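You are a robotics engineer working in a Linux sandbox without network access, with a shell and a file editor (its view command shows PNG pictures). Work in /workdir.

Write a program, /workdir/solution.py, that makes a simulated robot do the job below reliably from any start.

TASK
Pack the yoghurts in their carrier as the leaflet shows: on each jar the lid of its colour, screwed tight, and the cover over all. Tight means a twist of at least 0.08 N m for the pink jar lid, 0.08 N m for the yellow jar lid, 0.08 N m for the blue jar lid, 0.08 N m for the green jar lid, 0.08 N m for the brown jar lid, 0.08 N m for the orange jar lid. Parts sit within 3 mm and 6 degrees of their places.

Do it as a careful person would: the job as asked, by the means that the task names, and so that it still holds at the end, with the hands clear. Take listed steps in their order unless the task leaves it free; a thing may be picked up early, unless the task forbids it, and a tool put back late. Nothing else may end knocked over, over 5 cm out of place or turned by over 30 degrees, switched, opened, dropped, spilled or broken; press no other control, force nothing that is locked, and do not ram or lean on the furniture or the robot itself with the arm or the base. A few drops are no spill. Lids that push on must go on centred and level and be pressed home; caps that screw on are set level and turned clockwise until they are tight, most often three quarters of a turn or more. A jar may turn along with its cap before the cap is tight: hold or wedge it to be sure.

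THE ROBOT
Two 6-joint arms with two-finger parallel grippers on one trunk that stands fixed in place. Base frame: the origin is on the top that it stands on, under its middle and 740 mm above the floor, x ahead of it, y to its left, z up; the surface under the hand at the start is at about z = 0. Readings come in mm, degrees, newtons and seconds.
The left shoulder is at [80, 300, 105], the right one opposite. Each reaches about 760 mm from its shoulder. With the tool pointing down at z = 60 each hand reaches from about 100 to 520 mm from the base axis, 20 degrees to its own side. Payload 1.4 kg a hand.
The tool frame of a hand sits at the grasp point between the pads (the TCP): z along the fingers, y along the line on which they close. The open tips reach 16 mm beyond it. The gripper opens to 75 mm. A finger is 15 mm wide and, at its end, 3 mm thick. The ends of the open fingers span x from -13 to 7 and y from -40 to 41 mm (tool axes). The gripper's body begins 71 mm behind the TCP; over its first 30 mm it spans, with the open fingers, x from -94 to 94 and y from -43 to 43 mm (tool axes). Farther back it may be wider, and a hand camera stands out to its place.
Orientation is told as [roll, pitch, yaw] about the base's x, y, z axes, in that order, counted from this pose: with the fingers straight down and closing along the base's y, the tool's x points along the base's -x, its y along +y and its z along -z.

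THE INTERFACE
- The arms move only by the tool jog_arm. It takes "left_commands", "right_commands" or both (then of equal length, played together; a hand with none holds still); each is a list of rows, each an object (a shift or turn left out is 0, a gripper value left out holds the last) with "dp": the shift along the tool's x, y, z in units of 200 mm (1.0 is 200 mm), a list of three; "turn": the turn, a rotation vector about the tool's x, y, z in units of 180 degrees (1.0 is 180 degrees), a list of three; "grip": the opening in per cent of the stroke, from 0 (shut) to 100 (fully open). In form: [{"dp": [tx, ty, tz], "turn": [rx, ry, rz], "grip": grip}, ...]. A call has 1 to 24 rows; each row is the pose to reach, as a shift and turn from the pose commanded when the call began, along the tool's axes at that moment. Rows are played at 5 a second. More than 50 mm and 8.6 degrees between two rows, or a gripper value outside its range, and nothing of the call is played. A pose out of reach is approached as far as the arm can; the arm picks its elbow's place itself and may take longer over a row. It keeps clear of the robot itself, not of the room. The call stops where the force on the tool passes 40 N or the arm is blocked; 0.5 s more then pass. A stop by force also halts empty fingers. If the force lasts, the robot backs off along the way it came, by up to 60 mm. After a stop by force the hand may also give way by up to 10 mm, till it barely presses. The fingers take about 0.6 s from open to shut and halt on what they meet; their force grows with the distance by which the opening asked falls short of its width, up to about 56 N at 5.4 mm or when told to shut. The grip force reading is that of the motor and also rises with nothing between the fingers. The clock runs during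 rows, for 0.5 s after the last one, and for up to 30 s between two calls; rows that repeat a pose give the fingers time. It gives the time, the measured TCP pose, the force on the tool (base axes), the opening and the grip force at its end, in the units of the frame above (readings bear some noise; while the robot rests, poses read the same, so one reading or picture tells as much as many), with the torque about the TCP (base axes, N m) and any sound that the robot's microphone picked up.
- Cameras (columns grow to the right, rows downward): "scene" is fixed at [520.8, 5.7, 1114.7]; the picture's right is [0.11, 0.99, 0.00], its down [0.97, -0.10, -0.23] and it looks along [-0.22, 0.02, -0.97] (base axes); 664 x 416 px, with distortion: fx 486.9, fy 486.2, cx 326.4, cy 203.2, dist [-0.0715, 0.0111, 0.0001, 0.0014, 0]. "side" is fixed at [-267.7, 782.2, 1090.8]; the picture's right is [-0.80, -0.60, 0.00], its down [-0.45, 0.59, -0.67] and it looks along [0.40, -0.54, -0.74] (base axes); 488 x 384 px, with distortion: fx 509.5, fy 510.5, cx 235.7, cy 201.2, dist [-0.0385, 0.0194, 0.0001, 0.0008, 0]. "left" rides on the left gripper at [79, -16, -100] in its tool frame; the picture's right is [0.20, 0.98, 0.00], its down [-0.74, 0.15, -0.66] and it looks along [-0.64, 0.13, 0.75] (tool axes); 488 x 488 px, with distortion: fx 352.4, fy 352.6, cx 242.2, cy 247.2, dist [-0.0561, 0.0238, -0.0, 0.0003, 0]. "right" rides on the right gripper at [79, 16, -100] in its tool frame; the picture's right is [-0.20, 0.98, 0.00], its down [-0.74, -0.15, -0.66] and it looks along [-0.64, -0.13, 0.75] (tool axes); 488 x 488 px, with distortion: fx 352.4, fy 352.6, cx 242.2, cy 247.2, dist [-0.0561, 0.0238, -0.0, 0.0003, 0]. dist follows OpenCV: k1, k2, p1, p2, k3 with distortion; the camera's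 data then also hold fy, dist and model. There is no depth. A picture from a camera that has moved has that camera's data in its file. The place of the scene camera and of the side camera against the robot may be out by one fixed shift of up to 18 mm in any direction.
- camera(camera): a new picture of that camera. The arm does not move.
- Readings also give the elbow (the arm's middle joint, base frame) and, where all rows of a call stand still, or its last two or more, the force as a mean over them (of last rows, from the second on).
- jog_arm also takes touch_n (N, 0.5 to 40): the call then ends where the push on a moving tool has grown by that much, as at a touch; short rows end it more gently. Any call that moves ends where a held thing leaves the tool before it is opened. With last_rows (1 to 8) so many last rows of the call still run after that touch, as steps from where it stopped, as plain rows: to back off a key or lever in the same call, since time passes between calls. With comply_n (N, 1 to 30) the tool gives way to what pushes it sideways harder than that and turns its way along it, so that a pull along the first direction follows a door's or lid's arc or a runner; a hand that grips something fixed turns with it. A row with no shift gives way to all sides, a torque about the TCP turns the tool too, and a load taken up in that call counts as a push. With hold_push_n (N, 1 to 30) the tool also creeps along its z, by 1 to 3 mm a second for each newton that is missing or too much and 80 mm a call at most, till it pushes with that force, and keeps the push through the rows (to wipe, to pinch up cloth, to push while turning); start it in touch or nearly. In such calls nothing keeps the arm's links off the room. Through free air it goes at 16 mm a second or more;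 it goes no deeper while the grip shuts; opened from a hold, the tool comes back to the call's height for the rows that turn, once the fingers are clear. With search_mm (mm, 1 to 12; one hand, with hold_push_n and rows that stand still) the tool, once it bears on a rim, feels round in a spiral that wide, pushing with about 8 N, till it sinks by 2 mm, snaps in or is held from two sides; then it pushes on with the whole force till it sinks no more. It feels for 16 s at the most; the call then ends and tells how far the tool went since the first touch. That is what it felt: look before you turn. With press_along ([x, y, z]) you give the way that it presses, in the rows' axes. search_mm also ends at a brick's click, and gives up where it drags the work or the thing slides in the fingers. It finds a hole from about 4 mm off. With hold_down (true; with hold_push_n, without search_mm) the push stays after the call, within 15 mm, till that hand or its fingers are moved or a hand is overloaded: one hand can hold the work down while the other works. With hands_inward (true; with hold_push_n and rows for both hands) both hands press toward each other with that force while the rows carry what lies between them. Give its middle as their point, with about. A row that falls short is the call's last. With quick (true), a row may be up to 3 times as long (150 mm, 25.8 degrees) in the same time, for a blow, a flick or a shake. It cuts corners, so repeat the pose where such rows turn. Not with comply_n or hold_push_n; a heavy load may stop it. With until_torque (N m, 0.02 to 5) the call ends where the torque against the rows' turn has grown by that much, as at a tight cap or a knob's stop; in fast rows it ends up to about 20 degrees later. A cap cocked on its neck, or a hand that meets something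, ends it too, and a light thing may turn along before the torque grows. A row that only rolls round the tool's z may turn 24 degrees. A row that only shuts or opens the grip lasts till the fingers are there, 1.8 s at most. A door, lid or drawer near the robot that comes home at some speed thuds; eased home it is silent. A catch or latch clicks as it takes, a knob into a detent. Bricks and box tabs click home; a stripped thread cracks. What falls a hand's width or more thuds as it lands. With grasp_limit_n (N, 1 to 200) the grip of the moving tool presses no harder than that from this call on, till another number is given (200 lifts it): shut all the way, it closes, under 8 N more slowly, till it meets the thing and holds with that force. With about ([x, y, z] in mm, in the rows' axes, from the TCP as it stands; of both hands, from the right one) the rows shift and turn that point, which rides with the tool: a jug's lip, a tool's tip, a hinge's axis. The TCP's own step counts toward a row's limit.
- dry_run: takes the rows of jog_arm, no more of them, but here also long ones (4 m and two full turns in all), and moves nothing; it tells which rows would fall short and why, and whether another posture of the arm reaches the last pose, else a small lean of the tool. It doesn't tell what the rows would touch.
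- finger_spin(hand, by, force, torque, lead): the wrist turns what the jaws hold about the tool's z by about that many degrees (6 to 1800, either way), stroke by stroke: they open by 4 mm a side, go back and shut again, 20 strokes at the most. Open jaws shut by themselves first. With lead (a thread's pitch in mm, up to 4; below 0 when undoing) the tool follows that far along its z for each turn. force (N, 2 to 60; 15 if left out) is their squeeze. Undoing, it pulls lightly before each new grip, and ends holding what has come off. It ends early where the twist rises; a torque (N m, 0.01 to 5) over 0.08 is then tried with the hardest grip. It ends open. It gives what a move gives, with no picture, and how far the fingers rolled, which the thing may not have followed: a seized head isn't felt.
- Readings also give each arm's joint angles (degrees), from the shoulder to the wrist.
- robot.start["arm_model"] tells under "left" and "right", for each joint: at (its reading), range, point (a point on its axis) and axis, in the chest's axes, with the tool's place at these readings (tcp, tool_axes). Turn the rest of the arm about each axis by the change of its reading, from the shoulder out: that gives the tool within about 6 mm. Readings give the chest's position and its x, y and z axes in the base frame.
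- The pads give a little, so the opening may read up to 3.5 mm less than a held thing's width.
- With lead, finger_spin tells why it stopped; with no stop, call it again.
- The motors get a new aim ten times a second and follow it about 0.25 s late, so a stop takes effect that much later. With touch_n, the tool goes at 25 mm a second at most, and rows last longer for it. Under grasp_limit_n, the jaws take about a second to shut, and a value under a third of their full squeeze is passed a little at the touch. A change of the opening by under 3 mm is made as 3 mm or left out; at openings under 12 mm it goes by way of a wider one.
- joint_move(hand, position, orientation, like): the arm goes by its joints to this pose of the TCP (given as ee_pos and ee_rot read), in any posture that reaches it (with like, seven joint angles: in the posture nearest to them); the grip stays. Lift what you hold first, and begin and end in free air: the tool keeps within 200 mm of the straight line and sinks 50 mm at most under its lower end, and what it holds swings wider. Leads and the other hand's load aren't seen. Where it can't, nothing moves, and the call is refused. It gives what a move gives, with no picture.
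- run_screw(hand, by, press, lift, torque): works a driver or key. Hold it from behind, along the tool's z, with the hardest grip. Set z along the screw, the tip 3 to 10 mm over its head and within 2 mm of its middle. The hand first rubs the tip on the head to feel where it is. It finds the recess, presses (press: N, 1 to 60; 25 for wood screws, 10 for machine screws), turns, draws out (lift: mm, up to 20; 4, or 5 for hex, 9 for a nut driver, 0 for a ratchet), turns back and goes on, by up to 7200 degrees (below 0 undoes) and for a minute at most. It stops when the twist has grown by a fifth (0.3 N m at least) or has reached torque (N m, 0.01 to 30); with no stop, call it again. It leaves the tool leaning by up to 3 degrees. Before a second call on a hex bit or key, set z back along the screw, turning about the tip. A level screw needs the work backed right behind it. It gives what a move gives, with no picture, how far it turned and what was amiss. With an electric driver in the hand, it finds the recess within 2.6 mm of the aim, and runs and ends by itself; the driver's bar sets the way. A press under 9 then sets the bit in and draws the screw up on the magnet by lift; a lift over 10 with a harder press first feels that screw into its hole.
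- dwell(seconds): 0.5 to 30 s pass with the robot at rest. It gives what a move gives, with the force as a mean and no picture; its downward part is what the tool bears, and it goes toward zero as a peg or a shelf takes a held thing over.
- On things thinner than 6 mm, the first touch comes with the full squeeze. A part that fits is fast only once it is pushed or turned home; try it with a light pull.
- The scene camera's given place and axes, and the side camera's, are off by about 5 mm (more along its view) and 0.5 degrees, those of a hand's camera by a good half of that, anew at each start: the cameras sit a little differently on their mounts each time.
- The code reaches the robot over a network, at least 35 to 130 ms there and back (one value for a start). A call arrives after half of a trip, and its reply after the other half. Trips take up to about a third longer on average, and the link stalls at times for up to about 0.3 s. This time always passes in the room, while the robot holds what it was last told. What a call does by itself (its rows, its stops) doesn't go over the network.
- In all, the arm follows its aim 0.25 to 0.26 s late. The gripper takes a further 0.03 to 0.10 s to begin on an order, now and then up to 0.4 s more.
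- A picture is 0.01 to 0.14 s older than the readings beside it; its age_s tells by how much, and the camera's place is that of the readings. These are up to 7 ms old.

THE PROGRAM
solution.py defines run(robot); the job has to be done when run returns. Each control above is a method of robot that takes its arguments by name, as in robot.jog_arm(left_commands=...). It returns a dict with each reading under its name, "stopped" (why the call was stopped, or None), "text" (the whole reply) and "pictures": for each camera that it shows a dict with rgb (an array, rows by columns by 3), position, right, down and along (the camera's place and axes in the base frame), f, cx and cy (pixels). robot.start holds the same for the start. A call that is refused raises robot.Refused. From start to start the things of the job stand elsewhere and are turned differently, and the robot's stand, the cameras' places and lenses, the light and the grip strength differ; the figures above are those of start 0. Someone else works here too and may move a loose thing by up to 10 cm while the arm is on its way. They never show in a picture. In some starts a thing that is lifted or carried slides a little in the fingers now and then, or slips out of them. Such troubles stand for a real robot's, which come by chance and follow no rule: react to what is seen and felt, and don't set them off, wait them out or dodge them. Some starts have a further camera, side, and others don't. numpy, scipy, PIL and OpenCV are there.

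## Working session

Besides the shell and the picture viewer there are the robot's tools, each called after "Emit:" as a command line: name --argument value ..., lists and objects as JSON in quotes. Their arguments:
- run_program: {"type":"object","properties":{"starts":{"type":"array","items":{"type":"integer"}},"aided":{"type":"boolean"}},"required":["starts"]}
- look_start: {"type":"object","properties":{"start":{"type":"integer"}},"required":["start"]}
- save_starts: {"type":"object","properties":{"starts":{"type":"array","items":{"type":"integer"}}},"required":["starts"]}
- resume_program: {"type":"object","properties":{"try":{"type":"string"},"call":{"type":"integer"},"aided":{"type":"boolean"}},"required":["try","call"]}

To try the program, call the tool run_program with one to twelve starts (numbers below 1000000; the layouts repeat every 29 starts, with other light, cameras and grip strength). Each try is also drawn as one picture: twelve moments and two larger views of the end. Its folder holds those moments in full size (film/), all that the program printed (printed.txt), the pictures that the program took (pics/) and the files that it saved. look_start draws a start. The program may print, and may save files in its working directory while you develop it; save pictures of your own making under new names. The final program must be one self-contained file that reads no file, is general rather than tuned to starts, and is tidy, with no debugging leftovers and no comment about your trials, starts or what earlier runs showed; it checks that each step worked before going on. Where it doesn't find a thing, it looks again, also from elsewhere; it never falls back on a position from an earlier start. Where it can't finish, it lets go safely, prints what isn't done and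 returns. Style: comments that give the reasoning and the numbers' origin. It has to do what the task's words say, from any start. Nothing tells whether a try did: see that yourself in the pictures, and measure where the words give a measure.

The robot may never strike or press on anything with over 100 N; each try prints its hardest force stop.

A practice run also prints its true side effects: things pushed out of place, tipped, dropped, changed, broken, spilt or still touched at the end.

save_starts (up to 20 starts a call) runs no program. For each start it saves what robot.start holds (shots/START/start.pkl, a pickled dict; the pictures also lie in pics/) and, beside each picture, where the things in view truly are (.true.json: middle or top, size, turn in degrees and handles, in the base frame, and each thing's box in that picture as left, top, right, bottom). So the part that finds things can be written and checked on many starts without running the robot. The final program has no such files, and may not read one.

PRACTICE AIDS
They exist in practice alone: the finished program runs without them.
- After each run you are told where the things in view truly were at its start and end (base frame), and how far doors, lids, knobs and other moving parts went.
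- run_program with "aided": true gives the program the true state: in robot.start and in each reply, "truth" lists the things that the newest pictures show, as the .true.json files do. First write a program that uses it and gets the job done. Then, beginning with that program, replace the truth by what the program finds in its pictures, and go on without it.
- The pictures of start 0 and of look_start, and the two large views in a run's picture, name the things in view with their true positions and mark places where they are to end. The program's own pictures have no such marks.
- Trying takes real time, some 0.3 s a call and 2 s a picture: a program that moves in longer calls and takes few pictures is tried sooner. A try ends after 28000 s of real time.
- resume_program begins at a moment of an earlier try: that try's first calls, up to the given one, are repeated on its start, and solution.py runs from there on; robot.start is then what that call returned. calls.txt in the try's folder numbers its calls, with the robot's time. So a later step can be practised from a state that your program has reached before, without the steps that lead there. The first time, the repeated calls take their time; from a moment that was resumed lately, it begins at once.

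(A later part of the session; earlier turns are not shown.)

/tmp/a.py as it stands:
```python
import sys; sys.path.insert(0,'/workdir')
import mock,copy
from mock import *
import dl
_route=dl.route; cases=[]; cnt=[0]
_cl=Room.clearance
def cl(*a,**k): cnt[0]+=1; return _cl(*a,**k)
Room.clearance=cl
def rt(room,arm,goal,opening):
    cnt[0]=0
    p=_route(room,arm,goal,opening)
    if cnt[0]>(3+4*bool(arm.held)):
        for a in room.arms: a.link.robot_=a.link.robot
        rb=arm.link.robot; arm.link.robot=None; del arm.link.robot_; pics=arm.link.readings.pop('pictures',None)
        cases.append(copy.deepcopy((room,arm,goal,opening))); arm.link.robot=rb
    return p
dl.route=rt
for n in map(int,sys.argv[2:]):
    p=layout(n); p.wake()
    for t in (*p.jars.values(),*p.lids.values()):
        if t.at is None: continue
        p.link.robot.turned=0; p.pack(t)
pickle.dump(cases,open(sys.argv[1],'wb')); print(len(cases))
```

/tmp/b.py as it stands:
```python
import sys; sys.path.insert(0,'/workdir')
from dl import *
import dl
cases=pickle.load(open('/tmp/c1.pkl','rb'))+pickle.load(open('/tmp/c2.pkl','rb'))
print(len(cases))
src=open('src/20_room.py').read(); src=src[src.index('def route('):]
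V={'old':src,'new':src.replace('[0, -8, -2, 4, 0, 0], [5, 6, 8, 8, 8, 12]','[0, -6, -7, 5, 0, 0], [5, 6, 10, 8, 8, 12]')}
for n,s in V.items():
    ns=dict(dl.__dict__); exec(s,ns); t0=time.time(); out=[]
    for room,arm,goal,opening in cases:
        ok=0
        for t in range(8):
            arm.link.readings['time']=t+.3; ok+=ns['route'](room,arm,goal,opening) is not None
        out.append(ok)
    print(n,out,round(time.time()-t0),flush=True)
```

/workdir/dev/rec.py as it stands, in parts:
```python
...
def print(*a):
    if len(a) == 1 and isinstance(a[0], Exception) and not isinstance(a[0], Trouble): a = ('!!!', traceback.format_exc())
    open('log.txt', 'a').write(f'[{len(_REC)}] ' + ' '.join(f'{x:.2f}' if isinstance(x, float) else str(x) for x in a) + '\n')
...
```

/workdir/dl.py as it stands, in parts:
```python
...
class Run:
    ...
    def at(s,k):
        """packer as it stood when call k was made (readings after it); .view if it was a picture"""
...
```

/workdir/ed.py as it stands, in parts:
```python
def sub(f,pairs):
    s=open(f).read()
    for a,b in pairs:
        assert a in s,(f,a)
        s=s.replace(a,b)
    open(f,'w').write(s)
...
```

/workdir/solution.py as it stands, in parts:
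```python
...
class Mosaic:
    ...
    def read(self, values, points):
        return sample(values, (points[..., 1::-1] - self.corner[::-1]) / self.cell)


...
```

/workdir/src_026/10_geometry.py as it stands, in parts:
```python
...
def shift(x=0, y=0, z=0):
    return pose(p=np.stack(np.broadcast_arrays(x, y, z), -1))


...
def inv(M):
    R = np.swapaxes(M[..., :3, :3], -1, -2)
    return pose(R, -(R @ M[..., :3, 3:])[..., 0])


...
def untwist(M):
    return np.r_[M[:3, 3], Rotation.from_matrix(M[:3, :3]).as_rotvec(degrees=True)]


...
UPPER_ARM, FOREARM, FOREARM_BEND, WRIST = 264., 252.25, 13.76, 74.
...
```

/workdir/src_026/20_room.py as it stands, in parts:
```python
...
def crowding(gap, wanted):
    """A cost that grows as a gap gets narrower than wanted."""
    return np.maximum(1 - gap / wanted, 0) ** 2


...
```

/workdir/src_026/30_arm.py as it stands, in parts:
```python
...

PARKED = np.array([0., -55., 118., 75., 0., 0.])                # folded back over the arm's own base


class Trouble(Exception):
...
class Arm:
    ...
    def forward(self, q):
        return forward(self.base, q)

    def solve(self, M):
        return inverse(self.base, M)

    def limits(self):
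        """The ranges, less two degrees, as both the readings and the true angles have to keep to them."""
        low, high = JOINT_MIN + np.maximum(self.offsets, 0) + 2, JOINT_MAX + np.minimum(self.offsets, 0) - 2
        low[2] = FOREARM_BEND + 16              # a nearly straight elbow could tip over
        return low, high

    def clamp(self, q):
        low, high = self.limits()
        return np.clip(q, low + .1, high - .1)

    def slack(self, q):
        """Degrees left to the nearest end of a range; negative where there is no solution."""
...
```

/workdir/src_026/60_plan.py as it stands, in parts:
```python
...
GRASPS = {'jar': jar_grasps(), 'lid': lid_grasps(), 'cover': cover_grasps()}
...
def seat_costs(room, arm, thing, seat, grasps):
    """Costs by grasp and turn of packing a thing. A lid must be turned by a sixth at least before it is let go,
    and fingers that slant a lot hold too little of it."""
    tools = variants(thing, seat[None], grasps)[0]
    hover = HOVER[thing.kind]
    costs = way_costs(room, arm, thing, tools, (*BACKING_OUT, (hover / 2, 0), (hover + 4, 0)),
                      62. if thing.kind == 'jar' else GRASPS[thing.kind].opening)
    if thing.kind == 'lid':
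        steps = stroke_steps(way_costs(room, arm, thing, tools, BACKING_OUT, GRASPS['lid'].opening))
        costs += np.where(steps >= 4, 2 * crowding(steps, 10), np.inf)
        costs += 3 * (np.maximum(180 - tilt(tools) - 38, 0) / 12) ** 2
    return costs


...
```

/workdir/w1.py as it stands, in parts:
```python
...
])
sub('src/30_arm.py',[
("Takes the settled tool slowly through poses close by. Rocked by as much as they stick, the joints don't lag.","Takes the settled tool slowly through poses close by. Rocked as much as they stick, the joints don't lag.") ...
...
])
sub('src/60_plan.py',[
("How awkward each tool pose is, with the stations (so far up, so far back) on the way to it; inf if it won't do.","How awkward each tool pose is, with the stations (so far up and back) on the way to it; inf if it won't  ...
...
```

```bash
cd /workdir && rm -rf src_032 && cp -r src src_032 && cat > e5.py <<'E'
from ed import *
sub('src/30_arm.py',[
("""PARKED = np.array([0., -55., 118., 75., 0., 0.])                # folded back over the arm's own base
""","""PARKED = np.array([0., -55., 118., 75., 0., 0.])                # folded back over the arm's own base
STRAIGHTEST = FOREARM_BEND + 16                                 # a straighter elbow could tip over
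"""),
("""        low[2] = FOREARM_BEND + 16              # a nearly straight elbow could tip over
""","""        low[2] = STRAIGHTEST
"""),
("""    def clamp(self, q):
        low, high = self.limits()
        return np.clip(q, low + .1, high - .1)
""","""    def clamp(self, q):
        \"\"\"What the elbow has to bend more, its neighbours give back by halves, so that the tool only falls short.\"\"\"
        low, high = self.limits()
        return np.clip(q + np.maximum(STRAIGHTEST - q[..., 2:3], 0) * [0, -.49, 1, -.51, 0, 0], low + .1, high - .1)
"""),
])
sub('src/60_plan.py',[
('''    """Costs by grasp and turn of packing a thing. A lid must be turned by a sixth at least before it is let go,
    and fingers that slant a lot hold too little of it."""
''','''    """Costs by grasp and turn of packing a thing. A stretched arm has little reach left for corrections. A lid must
    be turned by a sixth at least before it is let go, and fingers that slant a lot hold too little of it."""
'''),
("""                      62. if thing.kind == 'jar' else GRASPS[thing.kind].opening)
""","""                      62. if thing.kind == 'jar' else GRASPS[thing.kind].opening)
    costs += 3 * crowding(np.nan_to_num(arm.solve(shift(z=hover) @ tools)[..., 2] - STRAIGHTEST), 22)
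"""),
])
E
python3 e5.py && cat > x27.py <<'E'
from dl import *
r=Run('032_start1040'); p=r.at(355); a=p.arms[1]
for e in (28,25,20,16):
    q=np.array([41.5,55,e,68,26,36.]); A,B=a.forward(q),a.forward(a.clamp(q)); print(e,a.clamp(q),untwist(inv(A)@B))
print(a.clamp(np.tile(q,(2,3,1))).shape)
E
python3 x27.py; sed -n 246,314p src/20_room.py; sed -n 20,60p src/70_look.py
```

```text
28 [41.5  54.14 29.86 67.1  26.   36.  ] [ 1.32  0.78  0.3  -0.05  0.07  0.04]
25 [41.5  52.67 29.86 65.57 26.   36.  ] [ 2.5   1.71  0.17 -0.05  0.07  0.04]
20 [41.5  50.22 29.86 63.02 26.   36.  ] [ 3.8   2.83 -0.12 -0.05  0.07  0.04]
16 [41.5  48.26 29.86 60.98 26.   36.  ] [ 4.25  3.32 -0.38 -0.05  0.07  0.04]
(2, 3, 6)
def crowding(gap, wanted):
    """A cost that grows as a gap gets narrower than wanted."""
    return np.maximum(1 - gap / wanted, 0) ** 2


SAFE_HEIGHT = 104.                              # just over whatever may stand on the board unseen


def altitude(arm, q, load=None):
    """The height of the lowest part of the hand and its load."""
    balls = hand_balls(arm.side, FULL_OPENING)
    balls = balls if load is None else np.r_[balls, load]
    return (arm.forward(q)[..., 2, :] @ np.c_[balls[:, :3], np.ones(len(balls))].T - balls[:, 3]).min(-1)


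def raised(q, degrees):
    """Leaning the upper arm back lifts the hand and tips it outward."""
    return q + np.outer(degrees, [0, -1, 0, .5, 0, 0])


# Changes of the joint angles that take the hand aside, out and up, and that tip it.
DETOURS = np.array([[10, 0, 0, 0, 0, 0], [0, 7, -9, 2, 0, 0], [0, -2, -2, 3, 0, 0], [0, 0, 0, 4, 0, 0]])


def route(room, arm, goal, opening):
    """Corners of a path in joint space from where the arm is to the goal, or None.

    The arm sags and swings by up to a centimetre, so the path keeps that far from everything, except near an end
    that is itself closer."""
    start, load = arm.clamp(arm.q), arm.load()
    ends = room.clearance(arm, np.array([start, goal]), opening, load, now=True)

    def costs(paths):
        lengths = norm(np.diff(paths, axis=1) * [8, 7, 6, 4, 3, 2])          # about the mm that each degree sweeps
        steps = np.linspace(0, 1, int(np.clip(lengths.max() / 22, 4, 36)))
        q = (paths[:, :-1, None] + steps[:, None] * np.diff(paths, axis=1)[:, :, None]).reshape(len(paths), -1, 6)
        gone = ((np.cumsum(lengths, 1) - lengths)[..., None] + steps * lengths[..., None]).reshape(len(paths), -1)
        total = lengths.sum(1)
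        needed = np.minimum(12, np.minimum(ends[0] - 3 + .1 * gone, ends[1] - 3 + .1 * (total[:, None] - gone)))
        gap = room.clearance(arm, q, opening, load, now=True)
        over = altitude(arm, q, load) - SAFE_HEIGHT - 10
        risk = 3 * crowding(gap, 25) + np.clip(-over / 8, 0, 5)
        if arm.held:                            # a load goes no higher than it has to, and over free ground
            risk += np.maximum(over, 0) / 40 + 6 * room.hazard((arm.forward(q) @ arm.grip)[..., :3, 3])
        cost = total + (risk * np.repeat(lengths, len(steps), 1)).sum(1) / len(steps)
        return np.where((gap >= needed).all(1), cost, np.inf)

    def cheapest(corners):
        paths = np.concatenate([np.tile(start, (len(corners), 1, 1)), arm.clamp(corners),
                                np.tile(goal, (len(corners), 1, 1))], 1)
        cost = costs(paths)
        return paths[np.argmin(cost)] if np.isfinite(cost.min()) else None

    first, second = combinations([0, 5, 10, 17, 26], [0, 5, 10, 17, 26])
    corners = np.stack([raised(start, first), raised(goal, second)], 1)
    random = np.random.default_rng(int(10 * arm.link.readings['time']))
    for spread in 0, 1, 1, 1, 2, 2, 2, 3, 3, 3:
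        if spread:                              # round the mast, the base has to turn before or after the rest
            mix = random.uniform(0, [1, .5, .5, .5, .5, .5], (60, 2, 6)) ** 2
            corners = np.stack([start, goal]) + mix * np.stack([goal - start, start - goal])
            corners += spread * random.normal([0, -6, -7, 5, 0, 0], [5, 6, 10, 8, 8, 12], (60, 2, 6))
        path = cheapest(corners)
        if path is not None:
            break
    for spread in (1, 1, .5, .5) if path is not None and arm.held and abs(goal - start).max() > 15 else ():
        changes = random.normal(0, spread, (50, 2, 4)) @ DETOURS
        better = cheapest(path[1:3] + np.r_[np.zeros((1, 2, 6)), changes])
        path = path if better is None else better
    return path

    def shoot(self, arm):
        picture = self.link.call('camera', camera=arm.name)['pictures'][arm.name]
        others = [prism for other in self.arms if other is not arm for prism in other.prisms(other.q)]
        view = View(arm, picture, arm.trunk(arm.q) + others)
        self.notice(view)
        return view

    def travel(self, arm, q, opening=None):
        """Takes an arm to these joint angles, after the other one has made way."""
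        for other in self.arms:
            if other is not arm:
                self.park(other)
        self.move(arm, q, opening)

    def move(self, arm, q, opening=None):
        if np.isnan(q).any():
            raise Trouble(f'a pose is out of the {arm.name} arm\'s reach')
        path = route(self.room, arm, arm.clamp(q), max(arm.width, opening or 0))
        if path is None:
            raise Trouble(f'the {arm.name} arm has no free way')
        arm.follow(path[1:], 30. if arm.held else 40., opening)
        arm.find_aim()

    def park(self, arm):
        if not arm.parked and not arm.has_cover:
            self.move(arm, PARKED)

    def viewpoints(self, arm, targets, distances):
        """Joint angles from which the arm can safely look at one of the targets, with a cost for each."""
        q = arm.solve(np.concatenate([sweet_poses(arm, target, distances) for target in targets]))
        q = q[arm.slack(q) > 1]
        q = q[altitude(arm, q) > SAFE_HEIGHT]
        gap = self.room.clearance(arm, q, FULL_OPENING)
        return q[gap > 14], (crowding(gap, AMPLE) + .3 * crowding(arm.slack(q), 8))[gap > 14]

    def in_sight(self, arm, q, points, ignore=()):
        """For each row of joint angles and each point: whether it would show, and the way from it to the camera."""
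        lens = self.lens[arm]
        tool, shoulder, elbow = skeleton(arm.base, q)[:3]
        camera = tool @ lens.eye
```

```bash
cd /workdir && (python3 mock.py 7 25 17 27 9 2 > o1.txt 2>&1 & SRC=/workdir/src_032 python3 mock.py 7 25 17 27 9 2 > o2.txt 2>&1; wait); cat o1.txt; echo; cat o2.txt
```

```text
7 pi:l0 ye:r60>(278,-130,t90)r60 bl:r15 gr:r45 br:l0 or:r15 pi:l30 ye:r20 bl:l20 gr:r30 br:r20 or:r10 C:l24 | 13s
25 pi:l75~30>(265,195,t90)l45 ye:r45 bl:l105>(265,195,t90)l45 gr:r75>(252,-42,t90)l60 br:l15 or:r15 pi:r40 ye:l30 bl:r10>(165,-5,t0)r30 gr:r40 br:r20 or:r20 C:l30 | 19s
17 pi:l0 ye:l45 bl:l30 gr:r45 br:r45 or:r60>(252,-318,t90)r60 pi:l10 ye:l40 bl:l40 gr:r30 br:r40 or:l40 C:l30 | 14s
27 pi:l0 ye:r45 bl:l15 gr:r15 br:l60~30>(265,195,t0)l15 or:r30 pi:r40 ye:l10 bl:r10>(165,-68,t0)l20 gr:r40 br:r30 or:l30 C:l30 | 17s
9 pi:l90~12>(328,82,t90)l60 ye:l45 bl:r45 gr:l45 br:l15 or:r45 pi:r0>(165,-55,t0)l40 ye:l40 bl:l40 gr:r40>(165,58,t0)l20 br:r40 or:r30 C:l30 | 17s
2 pi:l0 ye:r15 bl:r15 gr:r90~15>(302,-180,t90)r45 br:l45>(252,220,t0)l0 or:r15 pi:l40 ye:r20 bl:r50>(265,-192,t0)r20 gr:l30 br:r20 or:r0>(228,-205,t0)r10 C:l24 | 19s

7 pi:l0 ye:r60>(278,-130,t90)r60 bl:r15 gr:r45 br:l0 or:r15 pi:l30 ye:r20 bl:l20 gr:r30 br:r20 or:r10 C:l24 | 14s
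25 pi:l75~30>(265,195,t90)l45 ye:r45 bl:l105>(265,195,t90)l45 gr:r75>(252,-42,t90)l60 br:l15 or:r15 pi:r40 ye:l30 bl:r10>(165,-5,t0)r30 gr:r30 br:r20 or:r20 C:l30 | 19s
17 pi:l0 ye:l45 bl:l30 gr:r45 br:l15 or:r60>(252,-318,t90)r60 pi:l10 ye:l40 bl:l40 gr:r30 br:r40 or:l40 C:l30 | 14s
27 pi:l0 ye:r45 bl:l15 gr:r15 br:l60~30>(265,195,t0)l15 or:r30 pi:r40 ye:l10 bl:r10>(165,-68,t0)l20 gr:r40 br:r30 or:l30 C:l30 | 18s
9 pi:l90~12>(328,82,t90)l60 ye:l45 bl:r45 gr:l45 br:l15 or:r45 pi:r0>(165,-55,t0)l40 ye:l40 bl:l40 gr:r40>(165,58,t0)l20 br:r40 or:r30 C:l30 | 18s
2 pi:l0 ye:r15 bl:r15 gr:r90~15>(302,-180,t90)r45 br:l45>(252,220,t0)l0 or:r15 pi:l40 ye:r20 bl:r50>(265,-192,t0)r20 gr:l30 br:r20 or:r0>(228,-205,t0)r10 C:l24 | 20s
```

```bash
cd /workdir && cat build.sh && ./build.sh && awk 'length>120{print FILENAME": "FNR}' src/*.py; grep -c "" solution.py; grep -n "practice\|truth\|open(\|pickle" solution.py; python3 -c "import ast;ast.parse(open('solution.py').read())"; md5sum solution.py; cp solution.py sol_033.py
```

```text
#!/bin/bash
# usage: build.sh            -> the plain program;  build.sh dev/a.py dev/b.py -> with practice hooks appended
cd /workdir; cat src/*.py "$@" > solution.py; python3 -m py_compile solution.py && wc -l solution.py
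2738 solution.py
2738
83aebf78eb599484c22c782ac6b269d8  solution.py
```

Emit:
run_program --starts '[406,407,408,409,410,411,412,413,414,415]'

```text
start 406: the program ran to its end; ended at 1499 s after 758 calls; force stops 0; side effects: none; picture: runs/033_start406/film.png
truly, at the start (base frame, mm): yoghurt carrier middle [362.0, 26.0, 30.0], turned -90.0 degrees; pink yoghurt jar middle [169.0, 322.0, 43.0], turned 52.0 degrees; yellow yoghurt jar middle [478.0, -174.0, 50.0], turned 127.0 degrees; blue yoghurt jar middle [310.0, 271.0, 50.0], turned 176.0 degrees; green yoghurt jar middle [499.0, -368.0, 50.0], turned -64.0 degrees; brown yoghurt jar middle [215.0, 80.0, 50.0], turned -50.0 degrees; orange yoghurt jar middle [323.0, -361.0, 50.0], turned -173.0 degrees; carrier cover middle [442.0, 298.0, 56.0], turned -90.0 degrees; pink jar lid middle [525.0, -68.0, 20.0], turned 156.0 degrees; yellow jar lid middle [209.0, -351.0, 20.0], turned -108.0 degrees; blue jar lid middle [203.0, -219.0, 20.0], turned -150.0 degrees; green jar lid middle [553.0, -279.0, 16.0], turned 76.0 degrees; brown jar lid middle [392.0, -137.0, 20.0], turned -3.0 degrees; orange jar lid middle [226.0, -66.0, 20.0], turned 117.0 degrees; yoghurt leaflet middle [682.0, 246.0, 133.0], turned -90.0 degrees; jar board middle [372.0, 26.0, 6.0], turned -90.0 degrees
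truly, at the end (base frame, mm): yoghurt carrier middle [359.0, 23.0, 30.0], turned -89.0 degrees; pink yoghurt jar middle [396.0, 101.0, 56.0], turned 2.0 degrees; yellow yoghurt jar middle [399.0, 25.0, 56.0], turned -178.0 degrees; blue yoghurt jar middle [401.0, -51.0, 56.0], turned -179.0 degrees; green yoghurt jar middle [317.0, 99.0, 56.0], turned 92.0 degrees; brown yoghurt jar middle [318.0, 23.0, 56.0], turned 2.0 degrees; orange yoghurt jar middle [321.0, -54.0, 56.0], turned -89.0 degrees; carrier cover middle [359.0, 24.0, 82.0], turned -89.0 degrees; pink jar lid middle [396.0, 101.0, 88.0], turned 81.0 degrees; yellow jar lid middle [399.0, 25.0, 88.0], turned -20.0 degrees; blue jar lid middle [401.0, -51.0, 88.0], turned -7.0 degrees; green jar lid middle [317.0, 99.0, 88.0], turned 81.0 degrees; brown jar lid middle [318.0, 23.0, 88.0], turned -82.0 degrees; orange jar lid middle [321.0, -54.0, 88.0], turned -26.0 degrees; jar board middle [372.0, 26.0, 6.0], turned -90.0 degrees
the pink jar is not where it was
the pink jar is not where it was
the pink jar is not where it was
the pink jar is not where it was
the pink jar stands on the rim
the pink jar stands on the rim
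the pink jar stands on the rim
the green lid is not where it was
All is packed.

start 407: the program ran to its end; ended at 1186 s after 610 calls; force stops 0; side effects: none; picture: runs/033_start407/film.png
truly, at the start (base frame, mm): yoghurt carrier middle [362.0, 26.0, 30.0], turned -90.0 degrees; pink yoghurt jar middle [234.0, 358.0, 50.0], turned 22.0 degrees; yellow yoghurt jar middle [454.0, -226.0, 50.0], turned -179.0 degrees; blue yoghurt jar middle [254.0, 263.0, 50.0], turned 124.0 degrees; green yoghurt jar middle [348.0, -172.0, 50.0], turned 8.0 degrees; brown yoghurt jar middle [158.0, 214.0, 38.0], turned 173.0 degrees; orange yoghurt jar middle [377.0, -411.0, 41.0], turned 151.0 degrees; carrier cover middle [442.0, 298.0, 56.0], turned -90.0 degrees; pink jar lid middle [555.0, 75.0, 16.0], turned 68.0 degrees; yellow jar lid middle [211.0, -310.0, 20.0], turned 30.0 degrees; blue jar lid middle [220.0, -54.0, 20.0], turned 109.0 degrees; green jar lid middle [556.0, -159.0, 16.0], turned -72.0 degrees; brown jar lid middle [549.0, -271.0, 18.0], turned 56.0 degrees; orange jar lid middle [187.0, -137.0, 15.0], turned -154.0 degrees; jar board middle [372.0, 26.0, 6.0], turned -90.0 degrees; yoghurt leaflet middle [715.0, 245.0, 133.0], turned -90.0 degrees
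truly, at the end (base frame, mm): yoghurt carrier middle [362.0, 26.0, 30.0], turned -90.0 degrees; pink yoghurt jar middle [402.0, 103.0, 56.0], turned 90.0 degrees; yellow yoghurt jar middle [402.0, 27.0, 56.0], turned -90.0 degrees; blue yoghurt jar middle [402.0, -49.0, 56.0], turned 180.0 degrees; green yoghurt jar middle [321.0, 103.0, 56.0], turned -1.0 degrees; brown yoghurt jar middle [323.0, 27.0, 56.0], turned -180.0 degrees; orange yoghurt jar middle [323.0, -49.0, 56.0], turned 0.0 degrees; carrier cover middle [363.0, 27.0, 82.0], turned -90.0 degrees; pink jar lid middle [402.0, 103.0, 88.0], turned 7.0 degrees; yellow jar lid middle [402.0, 27.0, 88.0], turned 107.0 degrees; blue jar lid middle [402.0, -49.0, 88.0], turned 20.0 degrees; green jar lid middle [321.0, 103.0, 88.0], turned -44.0 degrees; brown jar lid middle [323.0, 27.0, 88.0], turned 100.0 degrees; orange jar lid middle [323.0, -49.0, 88.0], turned -160.0 degrees; jar board middle [372.0, 26.0, 6.0], turned -90.0 degrees
the green lid does not get tight
the brown lid is not where it was
All is packed.

start 408: the program ran to its end; ended at 1277 s after 674 calls; force stops 0; side effects: none; picture: runs/033_start408/film.png
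truly, at the start (base frame, mm): yoghurt carrier middle [318.0, 24.0, 30.0], turned -92.0 degrees; pink yoghurt jar middle [231.0, 352.0, 50.0], turned 170.0 degrees; yellow yoghurt jar middle [448.0, -330.0, 50.0], turned -164.0 degrees; blue yoghurt jar middle [157.0, 47.0, 38.0], turned -108.0 degrees; green yoghurt jar middle [587.0, -258.0, 45.0], turned 120.0 degrees; brown yoghurt jar middle [158.0, 292.0, 38.0], turned 69.0 degrees; orange yoghurt jar middle [491.0, -141.0, 50.0], turned 77.0 degrees; carrier cover middle [398.0, 322.0, 56.0], turned 93.0 degrees; pink jar lid middle [559.0, 26.0, 15.0], turned -71.0 degrees; yellow jar lid middle [215.0, -168.0, 20.0], turned -78.0 degrees; blue jar lid middle [223.0, -389.0, 15.0], turned -132.0 degrees; green jar lid middle [509.0, -58.0, 20.0], turned -110.0 degrees; brown jar lid middle [402.0, -170.0, 20.0], turned -54.0 degrees; orange jar lid middle [171.0, -274.0, 8.0], turned -37.0 degrees; jar board middle [372.0, 26.0, 6.0], turned -90.0 degrees; yoghurt leaflet middle [707.0, 253.0, 133.0], turned -90.0 degrees
truly, at the end (base frame, mm): yoghurt carrier middle [318.0, 24.0, 30.0], turned -92.0 degrees; pink yoghurt jar middle [360.0, 98.0, 56.0], turned 88.0 degrees; yellow yoghurt jar middle [358.0, 24.0, 56.0], turned 178.0 degrees; blue yoghurt jar middle [356.0, -52.0, 56.0], turned 179.0 degrees; green yoghurt jar middle [280.0, 101.0, 56.0], turned -91.0 degrees; brown yoghurt jar middle [278.0, 26.0, 56.0], turned -1.0 degrees; orange yoghurt jar middle [275.0, -52.0, 56.0], turned 89.0 degrees; carrier cover middle [317.0, 25.0, 82.0], turned 88.0 degrees; pink jar lid middle [360.0, 98.0, 88.0], turned -122.0 degrees; yellow jar lid middle [358.0, 24.0, 88.0], turned -172.0 degrees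; blue jar lid middle [356.0, -52.0, 88.0], turned -178.0 degrees; green jar lid middle [280.0, 101.0, 88.0], turned -124.0 degrees; brown jar lid middle [278.0, 26.0, 88.0], turned -142.0 degrees; orange jar lid middle [275.0, -52.0, 88.0], turned -10.0 degrees; jar board middle [372.0, 26.0, 6.0], turned -90.0 degrees
the brown jar is not where it was
the brown jar is not where it was
the pink lid is not held squarely
All is packed.

start 409: the program ran to its end; ended at 1334 s after 663 calls; force stops 0; side effects: none; picture: runs/033_start409/film.png
truly, at the start (base frame, mm): yoghurt carrier middle [368.0, 30.0, 30.0], turned -92.0 degrees; pink yoghurt jar middle [238.0, 417.0, 50.0], turned -167.0 degrees; yellow yoghurt jar middle [536.0, -195.0, 50.0], turned 180.0 degrees; blue yoghurt jar middle [291.0, 287.0, 50.0], turned -162.0 degrees; green yoghurt jar middle [441.0, -350.0, 50.0], turned -174.0 degrees; brown yoghurt jar middle [225.0, 130.0, 50.0], turned -38.0 degrees; orange yoghurt jar middle [368.0, -268.0, 50.0], turned -84.0 degrees; carrier cover middle [460.0, 298.0, 56.0], turned -92.0 degrees; pink jar lid middle [423.0, -190.0, 20.0], turned 36.0 degrees; yellow jar lid middle [171.0, -233.0, 8.0], turned -97.0 degrees; blue jar lid middle [287.0, -198.0, 20.0], turned 35.0 degrees; green jar lid middle [552.0, -51.0, 17.0], turned -44.0 degrees; brown jar lid middle [337.0, -387.0, 15.0], turned 134.0 degrees; orange jar lid middle [216.0, -351.0, 20.0], turned 99.0 degrees; jar board middle [378.0, 29.0, 6.0], turned -92.0 degrees; yoghurt leaflet middle [701.0, 244.0, 133.0], turned -90.0 degrees
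truly, at the end (base frame, mm): yoghurt carrier middle [368.0, 30.0, 30.0], turned -93.0 degrees; pink yoghurt jar middle [412.0, 105.0, 56.0], turned 88.0 degrees; yellow yoghurt jar middle [409.0, 28.0, 56.0], turned -93.0 degrees; blue yoghurt jar middle [404.0, -47.0, 56.0], turned 178.0 degrees; green yoghurt jar middle [332.0, 108.0, 56.0], turned -92.0 degrees; brown yoghurt jar middle [329.0, 32.0, 56.0], turned -3.0 degrees; orange yoghurt jar middle [325.0, -44.0, 56.0], turned -2.0 degrees; carrier cover middle [367.0, 31.0, 82.0], turned -93.0 degrees; pink jar lid middle [412.0, 105.0, 88.0], turned -33.0 degrees; yellow jar lid middle [409.0, 28.0, 88.0], turned 126.0 degrees; blue jar lid middle [404.0, -47.0, 88.0], turned 35.0 degrees; green jar lid middle [332.0, 108.0, 88.0], turned -150.0 degrees; brown jar lid middle [329.0, 32.0, 88.0], turned -161.0 degrees; orange jar lid middle [325.0, -44.0, 88.0], turned 171.0 degrees; jar board middle [378.0, 29.0, 6.0], turned -93.0 degrees
the right arm was stopped: a row fell short
the right arm was stopped: a row fell short
the green lid is not where it was
the brown lid is not where it was
the brown lid is not where it was
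All is packed.

start 410: the program ran to its end; ended at 1381 s after 695 calls; force stops 0; side effects: none; picture: runs/033_start410/film.png
truly, at the start (base frame, mm): yoghurt carrier middle [352.0, 42.0, 30.0], turned -90.0 degrees; pink yoghurt jar middle [232.0, 391.0, 50.0], turned -50.0 degrees; yellow yoghurt jar middle [585.0, -163.0, 39.0], turned 163.0 degrees; blue yoghurt jar middle [223.0, 172.0, 50.0], turned 87.0 degrees; green yoghurt jar middle [386.0, -139.0, 50.0], turned -29.0 degrees; brown yoghurt jar middle [195.0, 280.0, 50.0], turned -163.0 degrees; orange yoghurt jar middle [573.0, 152.0, 25.0], turned 54.0 degrees; carrier cover middle [461.0, 290.0, 56.0], turned 176.0 degrees; pink jar lid middle [490.0, -9.0, 20.0], turned 176.0 degrees; yellow jar lid middle [283.0, -368.0, 16.0], turned -6.0 degrees; blue jar lid middle [183.0, -323.0, 18.0], turned 53.0 degrees; green jar lid middle [529.0, -262.0, 20.0], turned -20.0 degrees; brown jar lid middle [355.0, -328.0, 20.0], turned -11.0 degrees; orange jar lid middle [200.0, -92.0, 20.0], turned -22.0 degrees; jar board middle [362.0, 42.0, 6.0], turned -90.0 degrees; yoghurt leaflet middle [702.0, 244.0, 133.0], turned -90.0 degrees
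truly, at the end (base frame, mm): yoghurt carrier middle [352.0, 42.0, 30.0], turned -90.0 degrees; pink yoghurt jar middle [392.0, 119.0, 56.0], turned -90.0 degrees; yellow yoghurt jar middle [391.0, 43.0, 56.0], turned -179.0 degrees; blue yoghurt jar middle [391.0, -34.0, 56.0], turned 90.0 degrees; green yoghurt jar middle [313.0, 119.0, 56.0], turned 0.0 degrees; brown yoghurt jar middle [311.0, 43.0, 56.0], turned 90.0 degrees; orange yoghurt jar middle [312.0, -33.0, 56.0], turned -90.0 degrees; carrier cover middle [351.0, 41.0, 82.0], turned 90.0 degrees; pink jar lid middle [392.0, 119.0, 88.0], turned 79.0 degrees; yellow jar lid middle [391.0, 43.0, 88.0], turned 80.0 degrees; blue jar lid middle [391.0, -34.0, 88.0], turned -135.0 degrees; green jar lid middle [313.0, 119.0, 88.0], turned 4.0 degrees; brown jar lid middle [311.0, 43.0, 88.0], turned 97.0 degrees; orange jar lid middle [312.0, -33.0, 88.0], turned -63.0 degrees; jar board middle [362.0, 42.0, 6.0], turned -90.0 degrees
the blue jar is not where it was
there is no room to turn the blue lid
All is packed.

start 411: the program ran to its end; ended at 1229 s after 622 calls; force stops 0; side effects: none; picture: runs/033_start411/film.png
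truly, at the start (base frame, mm): yoghurt carrier middle [335.0, 59.0, 30.0], turned -178.0 degrees; pink yoghurt jar middle [304.0, 339.0, 50.0], turned -80.0 degrees; yellow yoghurt jar middle [505.0, -40.0, 50.0], turned -65.0 degrees; blue yoghurt jar middle [254.0, 457.0, 43.0], turned 159.0 degrees; green yoghurt jar middle [468.0, -284.0, 50.0], turned 167.0 degrees; brown yoghurt jar middle [221.0, 234.0, 50.0], turned 30.0 degrees; orange yoghurt jar middle [563.0, -293.0, 44.0], turned -139.0 degrees; carrier cover middle [442.0, 298.0, 56.0], turned -90.0 degrees; pink jar lid middle [388.0, -88.0, 20.0], turned -46.0 degrees; yellow jar lid middle [288.0, -110.0, 20.0], turned -99.0 degrees; blue jar lid middle [224.0, -236.0, 20.0], turned 91.0 degrees; green jar lid middle [350.0, -392.0, 15.0], turned 7.0 degrees; brown jar lid middle [372.0, -324.0, 20.0], turned -90.0 degrees; orange jar lid middle [188.0, -156.0, 16.0], turned 100.0 degrees; jar board middle [372.0, 26.0, 6.0], turned -90.0 degrees; yoghurt leaflet middle [707.0, 252.0, 133.0], turned -90.0 degrees
truly, at the end (base frame, mm): yoghurt carrier middle [335.0, 59.0, 30.0], turned -178.0 degrees; pink yoghurt jar middle [259.0, 96.0, 56.0], turned -88.0 degrees; yellow yoghurt jar middle [333.0, 99.0, 56.0], turned -89.0 degrees; blue yoghurt jar middle [410.0, 102.0, 56.0], turned 2.0 degrees; green yoghurt jar middle [260.0, 17.0, 56.0], turned -88.0 degrees; brown yoghurt jar middle [337.0, 20.0, 56.0], turned -88.0 degrees; orange yoghurt jar middle [413.0, 21.0, 56.0], turned 92.0 degrees; carrier cover middle [334.0, 60.0, 82.0], turned -178.0 degrees; pink jar lid middle [259.0, 96.0, 88.0], turned 167.0 degrees; yellow jar lid middle [333.0, 99.0, 88.0], turned 151.0 degrees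; blue jar lid middle [410.0, 102.0, 88.0], turned -58.0 degrees; green jar lid middle [260.0, 17.0, 88.0], turned 32.0 degrees; brown jar lid middle [337.0, 20.0, 88.0], turned -73.0 degrees; orange jar lid middle [413.0, 21.0, 88.0], turned 115.0 degrees; jar board middle [372.0, 26.0, 6.0], turned -90.0 degrees
the pink jar is not where it was
the pink jar is not where it was
the yellow jar is not seen in its pocket
All is packed.

start 412: the program ran to its end; ended at 1133 s after 582 calls; force stops 0; side effects: none; picture: runs/033_start412/film.png
truly, at the start (base frame, mm): yoghurt carrier middle [347.0, 37.0, 30.0], turned -86.0 degrees; pink yoghurt jar middle [185.0, 348.0, 50.0], turned -56.0 degrees; yellow yoghurt jar middle [529.0, -195.0, 50.0], turned -133.0 degrees; blue yoghurt jar middle [201.0, 83.0, 50.0], turned -98.0 degrees; green yoghurt jar middle [445.0, -321.0, 50.0], turned 98.0 degrees; brown yoghurt jar middle [191.0, 161.0, 50.0], turned -106.0 degrees; orange yoghurt jar middle [482.0, -63.0, 50.0], turned -112.0 degrees; carrier cover middle [396.0, 335.0, 56.0], turned -80.0 degrees; pink jar lid middle [555.0, -281.0, 18.0], turned -15.0 degrees; yellow jar lid middle [204.0, -64.0, 20.0], turned -18.0 degrees; blue jar lid middle [227.0, -368.0, 17.0], turned 138.0 degrees; green jar lid middle [350.0, -141.0, 20.0], turned 177.0 degrees; brown jar lid middle [348.0, -351.0, 20.0], turned -110.0 degrees; orange jar lid middle [179.0, -148.0, 14.0], turned -176.0 degrees; yoghurt leaflet middle [676.0, 252.0, 133.0], turned -90.0 degrees; jar board middle [357.0, 38.0, 6.0], turned -86.0 degrees
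truly, at the end (base frame, mm): yoghurt carrier middle [347.0, 37.0, 30.0], turned -86.0 degrees; pink yoghurt jar middle [382.0, 115.0, 56.0], turned -86.0 degrees; yellow yoghurt jar middle [388.0, 39.0, 56.0], turned -86.0 degrees; blue yoghurt jar middle [391.0, -36.0, 56.0], turned -176.0 degrees; green yoghurt jar middle [302.0, 111.0, 56.0], turned -176.0 degrees; brown yoghurt jar middle [307.0, 34.0, 56.0], turned -176.0 degrees; orange yoghurt jar middle [313.0, -42.0, 56.0], turned -86.0 degrees; carrier cover middle [347.0, 37.0, 82.0], turned -86.0 degrees; pink jar lid middle [382.0, 115.0, 88.0], turned -18.0 degrees; yellow jar lid middle [388.0, 39.0, 88.0], turned -168.0 degrees; blue jar lid middle [391.0, -36.0, 88.0], turned -133.0 degrees; green jar lid middle [302.0, 111.0, 88.0], turned 86.0 degrees; brown jar lid middle [307.0, 34.0, 88.0], turned -43.0 degrees; orange jar lid middle [313.0, -42.0, 88.0], turned -158.0 degrees; jar board middle [357.0, 38.0, 6.0], turned -86.0 degrees
the yellow lid is not where it was
All is packed.

start 413: the program ran to its end; ended at 1249 s after 621 calls; force stops 0; side effects: none; picture: runs/033_start413/film.png
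truly, at the start (base frame, mm): yoghurt carrier middle [326.0, 50.0, 30.0], turned -94.0 degrees; pink yoghurt jar middle [207.0, 384.0, 50.0], turned 71.0 degrees; yellow yoghurt jar middle [571.0, -110.0, 25.0], turned 93.0 degrees; blue yoghurt jar middle [148.0, 64.0, 38.0], turned 101.0 degrees; green yoghurt jar middle [406.0, -298.0, 50.0], turned -49.0 degrees; brown yoghurt jar middle [184.0, 148.0, 50.0], turned -167.0 degrees; orange yoghurt jar middle [453.0, -190.0, 50.0], turned 71.0 degrees; carrier cover middle [413.0, 361.0, 56.0], turned 150.0 degrees; pink jar lid middle [505.0, -16.0, 20.0], turned 151.0 degrees; yellow jar lid middle [204.0, -325.0, 20.0], turned -72.0 degrees; blue jar lid middle [150.0, -51.0, 8.0], turned 11.0 degrees; green jar lid middle [532.0, -269.0, 15.0], turned 175.0 degrees; brown jar lid middle [326.0, -262.0, 20.0], turned -90.0 degrees; orange jar lid middle [257.0, -214.0, 20.0], turned -30.0 degrees; jar board middle [347.0, 48.0, 6.0], turned -91.0 degrees; yoghurt leaflet middle [689.0, 248.0, 133.0], turned -91.0 degrees
truly, at the end (base frame, mm): yoghurt carrier middle [326.0, 49.0, 30.0], turned -94.0 degrees; pink yoghurt jar middle [372.0, 123.0, 56.0], turned -93.0 degrees; blue yoghurt jar middle [361.0, -28.0, 56.0], turned -4.0 degrees; green yoghurt jar middle [292.0, 129.0, 56.0], turned 86.0 degrees; brown yoghurt jar middle [286.0, 53.0, 56.0], turned 176.0 degrees; orange yoghurt jar middle [282.0, -24.0, 56.0], turned 86.0 degrees; carrier cover middle [326.0, 49.0, 82.0], turned 86.0 degrees; pink jar lid middle [372.0, 123.0, 88.0], turned 133.0 degrees; yellow jar lid middle [365.0, 47.0, 88.0], turned -92.0 degrees; blue jar lid middle [361.0, -28.0, 88.0], turned -166.0 degrees; green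 jar lid middle [292.0, 129.0, 88.0], turned -148.0 degrees; brown jar lid middle [286.0, 53.0, 88.0], turned -77.0 degrees; orange jar lid middle [282.0, -24.0, 88.0], turned -19.0 degrees; jar board middle [347.0, 48.0, 6.0], turned -91.0 degrees
the yellow lid is not where it was
All is packed.

start 414: the program ran to its end; ended at 1303 s after 676 calls; force stops 0; side effects: none; picture: runs/033_start414/film.png
truly, at the start (base frame, mm): yoghurt carrier middle [362.0, 26.0, 30.0], turned -90.0 degrees; pink yoghurt jar middle [224.0, 270.0, 50.0], turned 14.0 degrees; yellow yoghurt jar middle [589.0, -294.0, 41.0], turned -174.0 degrees; blue yoghurt jar middle [238.0, 122.0, 50.0], turned 87.0 degrees; green yoghurt jar middle [466.0, -212.0, 50.0], turned 105.0 degrees; brown yoghurt jar middle [175.0, 193.0, 38.0], turned 86.0 degrees; orange yoghurt jar middle [523.0, 6.0, 50.0], turned -144.0 degrees; carrier cover middle [392.0, 292.0, 56.0], turned 89.0 degrees; pink jar lid middle [363.0, -144.0, 20.0], turned 115.0 degrees; yellow jar lid middle [192.0, -346.0, 16.0], turned 17.0 degrees; blue jar lid middle [196.0, 54.0, 18.0], turned 83.0 degrees; green jar lid middle [555.0, -70.0, 16.0], turned 99.0 degrees; brown jar lid middle [510.0, -392.0, 15.0], turned -163.0 degrees; orange jar lid middle [195.0, -114.0, 17.0], turned -47.0 degrees; jar board middle [372.0, 26.0, 6.0], turned -90.0 degrees; yoghurt leaflet middle [710.0, 250.0, 133.0], turned -88.0 degrees
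truly, at the end (base frame, mm): yoghurt carrier middle [362.0, 26.0, 30.0], turned -90.0 degrees; pink yoghurt jar middle [403.0, 102.0, 56.0], turned 0.0 degrees; yellow yoghurt jar middle [401.0, 27.0, 56.0], turned -90.0 degrees; blue yoghurt jar middle [402.0, -49.0, 56.0], turned 90.0 degrees; green yoghurt jar middle [321.0, 103.0, 56.0], turned 90.0 degrees; brown yoghurt jar middle [322.0, 27.0, 56.0], turned 90.0 degrees; orange yoghurt jar middle [322.0, -49.0, 56.0], turned -90.0 degrees; carrier cover middle [361.0, 27.0, 82.0], turned 90.0 degrees; pink jar lid middle [403.0, 102.0, 88.0], turned 68.0 degrees; yellow jar lid middle [401.0, 27.0, 88.0], turned 154.0 degrees; blue jar lid middle [402.0, -49.0, 88.0], turned -44.0 degrees; green jar lid middle [321.0, 103.0, 88.0], turned 78.0 degrees; brown jar lid middle [322.0, 27.0, 88.0], turned -19.0 degrees; orange jar lid middle [322.0, -49.0, 88.0], turned -3.0 degrees; jar board middle [372.0, 26.0, 6.0], turned -90.0 degrees
the cover is not where it was
the right arm was stopped: a row fell short
the right arm was stopped: a row fell short
the green lid is not where it was
All is packed.

start 415: the program ran to its end; ended at 1363 s after 703 calls; force stops 0; side effects: none; picture: runs/033_start415/film.png
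truly, at the start (base frame, mm): yoghurt carrier middle [488.0, 96.0, 30.0], turned -95.0 degrees; pink yoghurt jar middle [172.0, 403.0, 25.0], turned -76.0 degrees; yellow yoghurt jar middle [520.0, -73.0, 50.0], turned 52.0 degrees; blue yoghurt jar middle [261.0, 162.0, 50.0], turned -70.0 degrees; green yoghurt jar middle [438.0, -62.0, 50.0], turned 169.0 degrees; brown yoghurt jar middle [307.0, 430.0, 50.0], turned -127.0 degrees; orange yoghurt jar middle [535.0, -163.0, 50.0], turned 47.0 degrees; carrier cover middle [446.0, 365.0, 56.0], turned 94.0 degrees; pink jar lid middle [448.0, -227.0, 20.0], turned 138.0 degrees; yellow jar lid middle [203.0, -171.0, 17.0], turned -6.0 degrees; blue jar lid middle [259.0, 28.0, 20.0], turned -56.0 degrees; green jar lid middle [553.0, -248.0, 18.0], turned 112.0 degrees; brown jar lid middle [328.0, -368.0, 15.0], turned -134.0 degrees; orange jar lid middle [313.0, -286.0, 20.0], turned -9.0 degrees; jar board middle [392.0, 45.0, 6.0], turned -93.0 degrees; yoghurt leaflet middle [701.0, 244.0, 133.0], turned -90.0 degrees
truly, at the end (base frame, mm): yoghurt carrier middle [488.0, 97.0, 30.0], turned -94.0 degrees; pink yoghurt jar middle [535.0, 170.0, 56.0], turned 86.0 degrees; yellow yoghurt jar middle [529.0, 95.0, 56.0], turned 86.0 degrees; blue yoghurt jar middle [522.0, 19.0, 56.0], turned 176.0 degrees; green yoghurt jar middle [455.0, 177.0, 56.0], turned -94.0 degrees; brown yoghurt jar middle [449.0, 101.0, 56.0], turned 175.0 degrees; orange yoghurt jar middle [443.0, 25.0, 56.0], turned 86.0 degrees; carrier cover middle [489.0, 96.0, 82.0], turned 85.0 degrees; pink jar lid middle [535.0, 170.0, 88.0], turned 167.0 degrees; yellow jar lid middle [529.0, 95.0, 88.0], turned 21.0 degrees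; blue jar lid middle [522.0, 19.0, 88.0], turned -61.0 degrees; green jar lid middle [455.0, 177.0, 88.0], turned -57.0 degrees; brown jar lid middle [449.0, 101.0, 88.0], turned -69.0 degrees; orange jar lid middle [443.0, 25.0, 88.0], turned 61.0 degrees; jar board middle [392.0, 45.0, 6.0], turned -93.0 degrees
the brown jar is not where it was
the brown jar is not where it was
All is packed.
```

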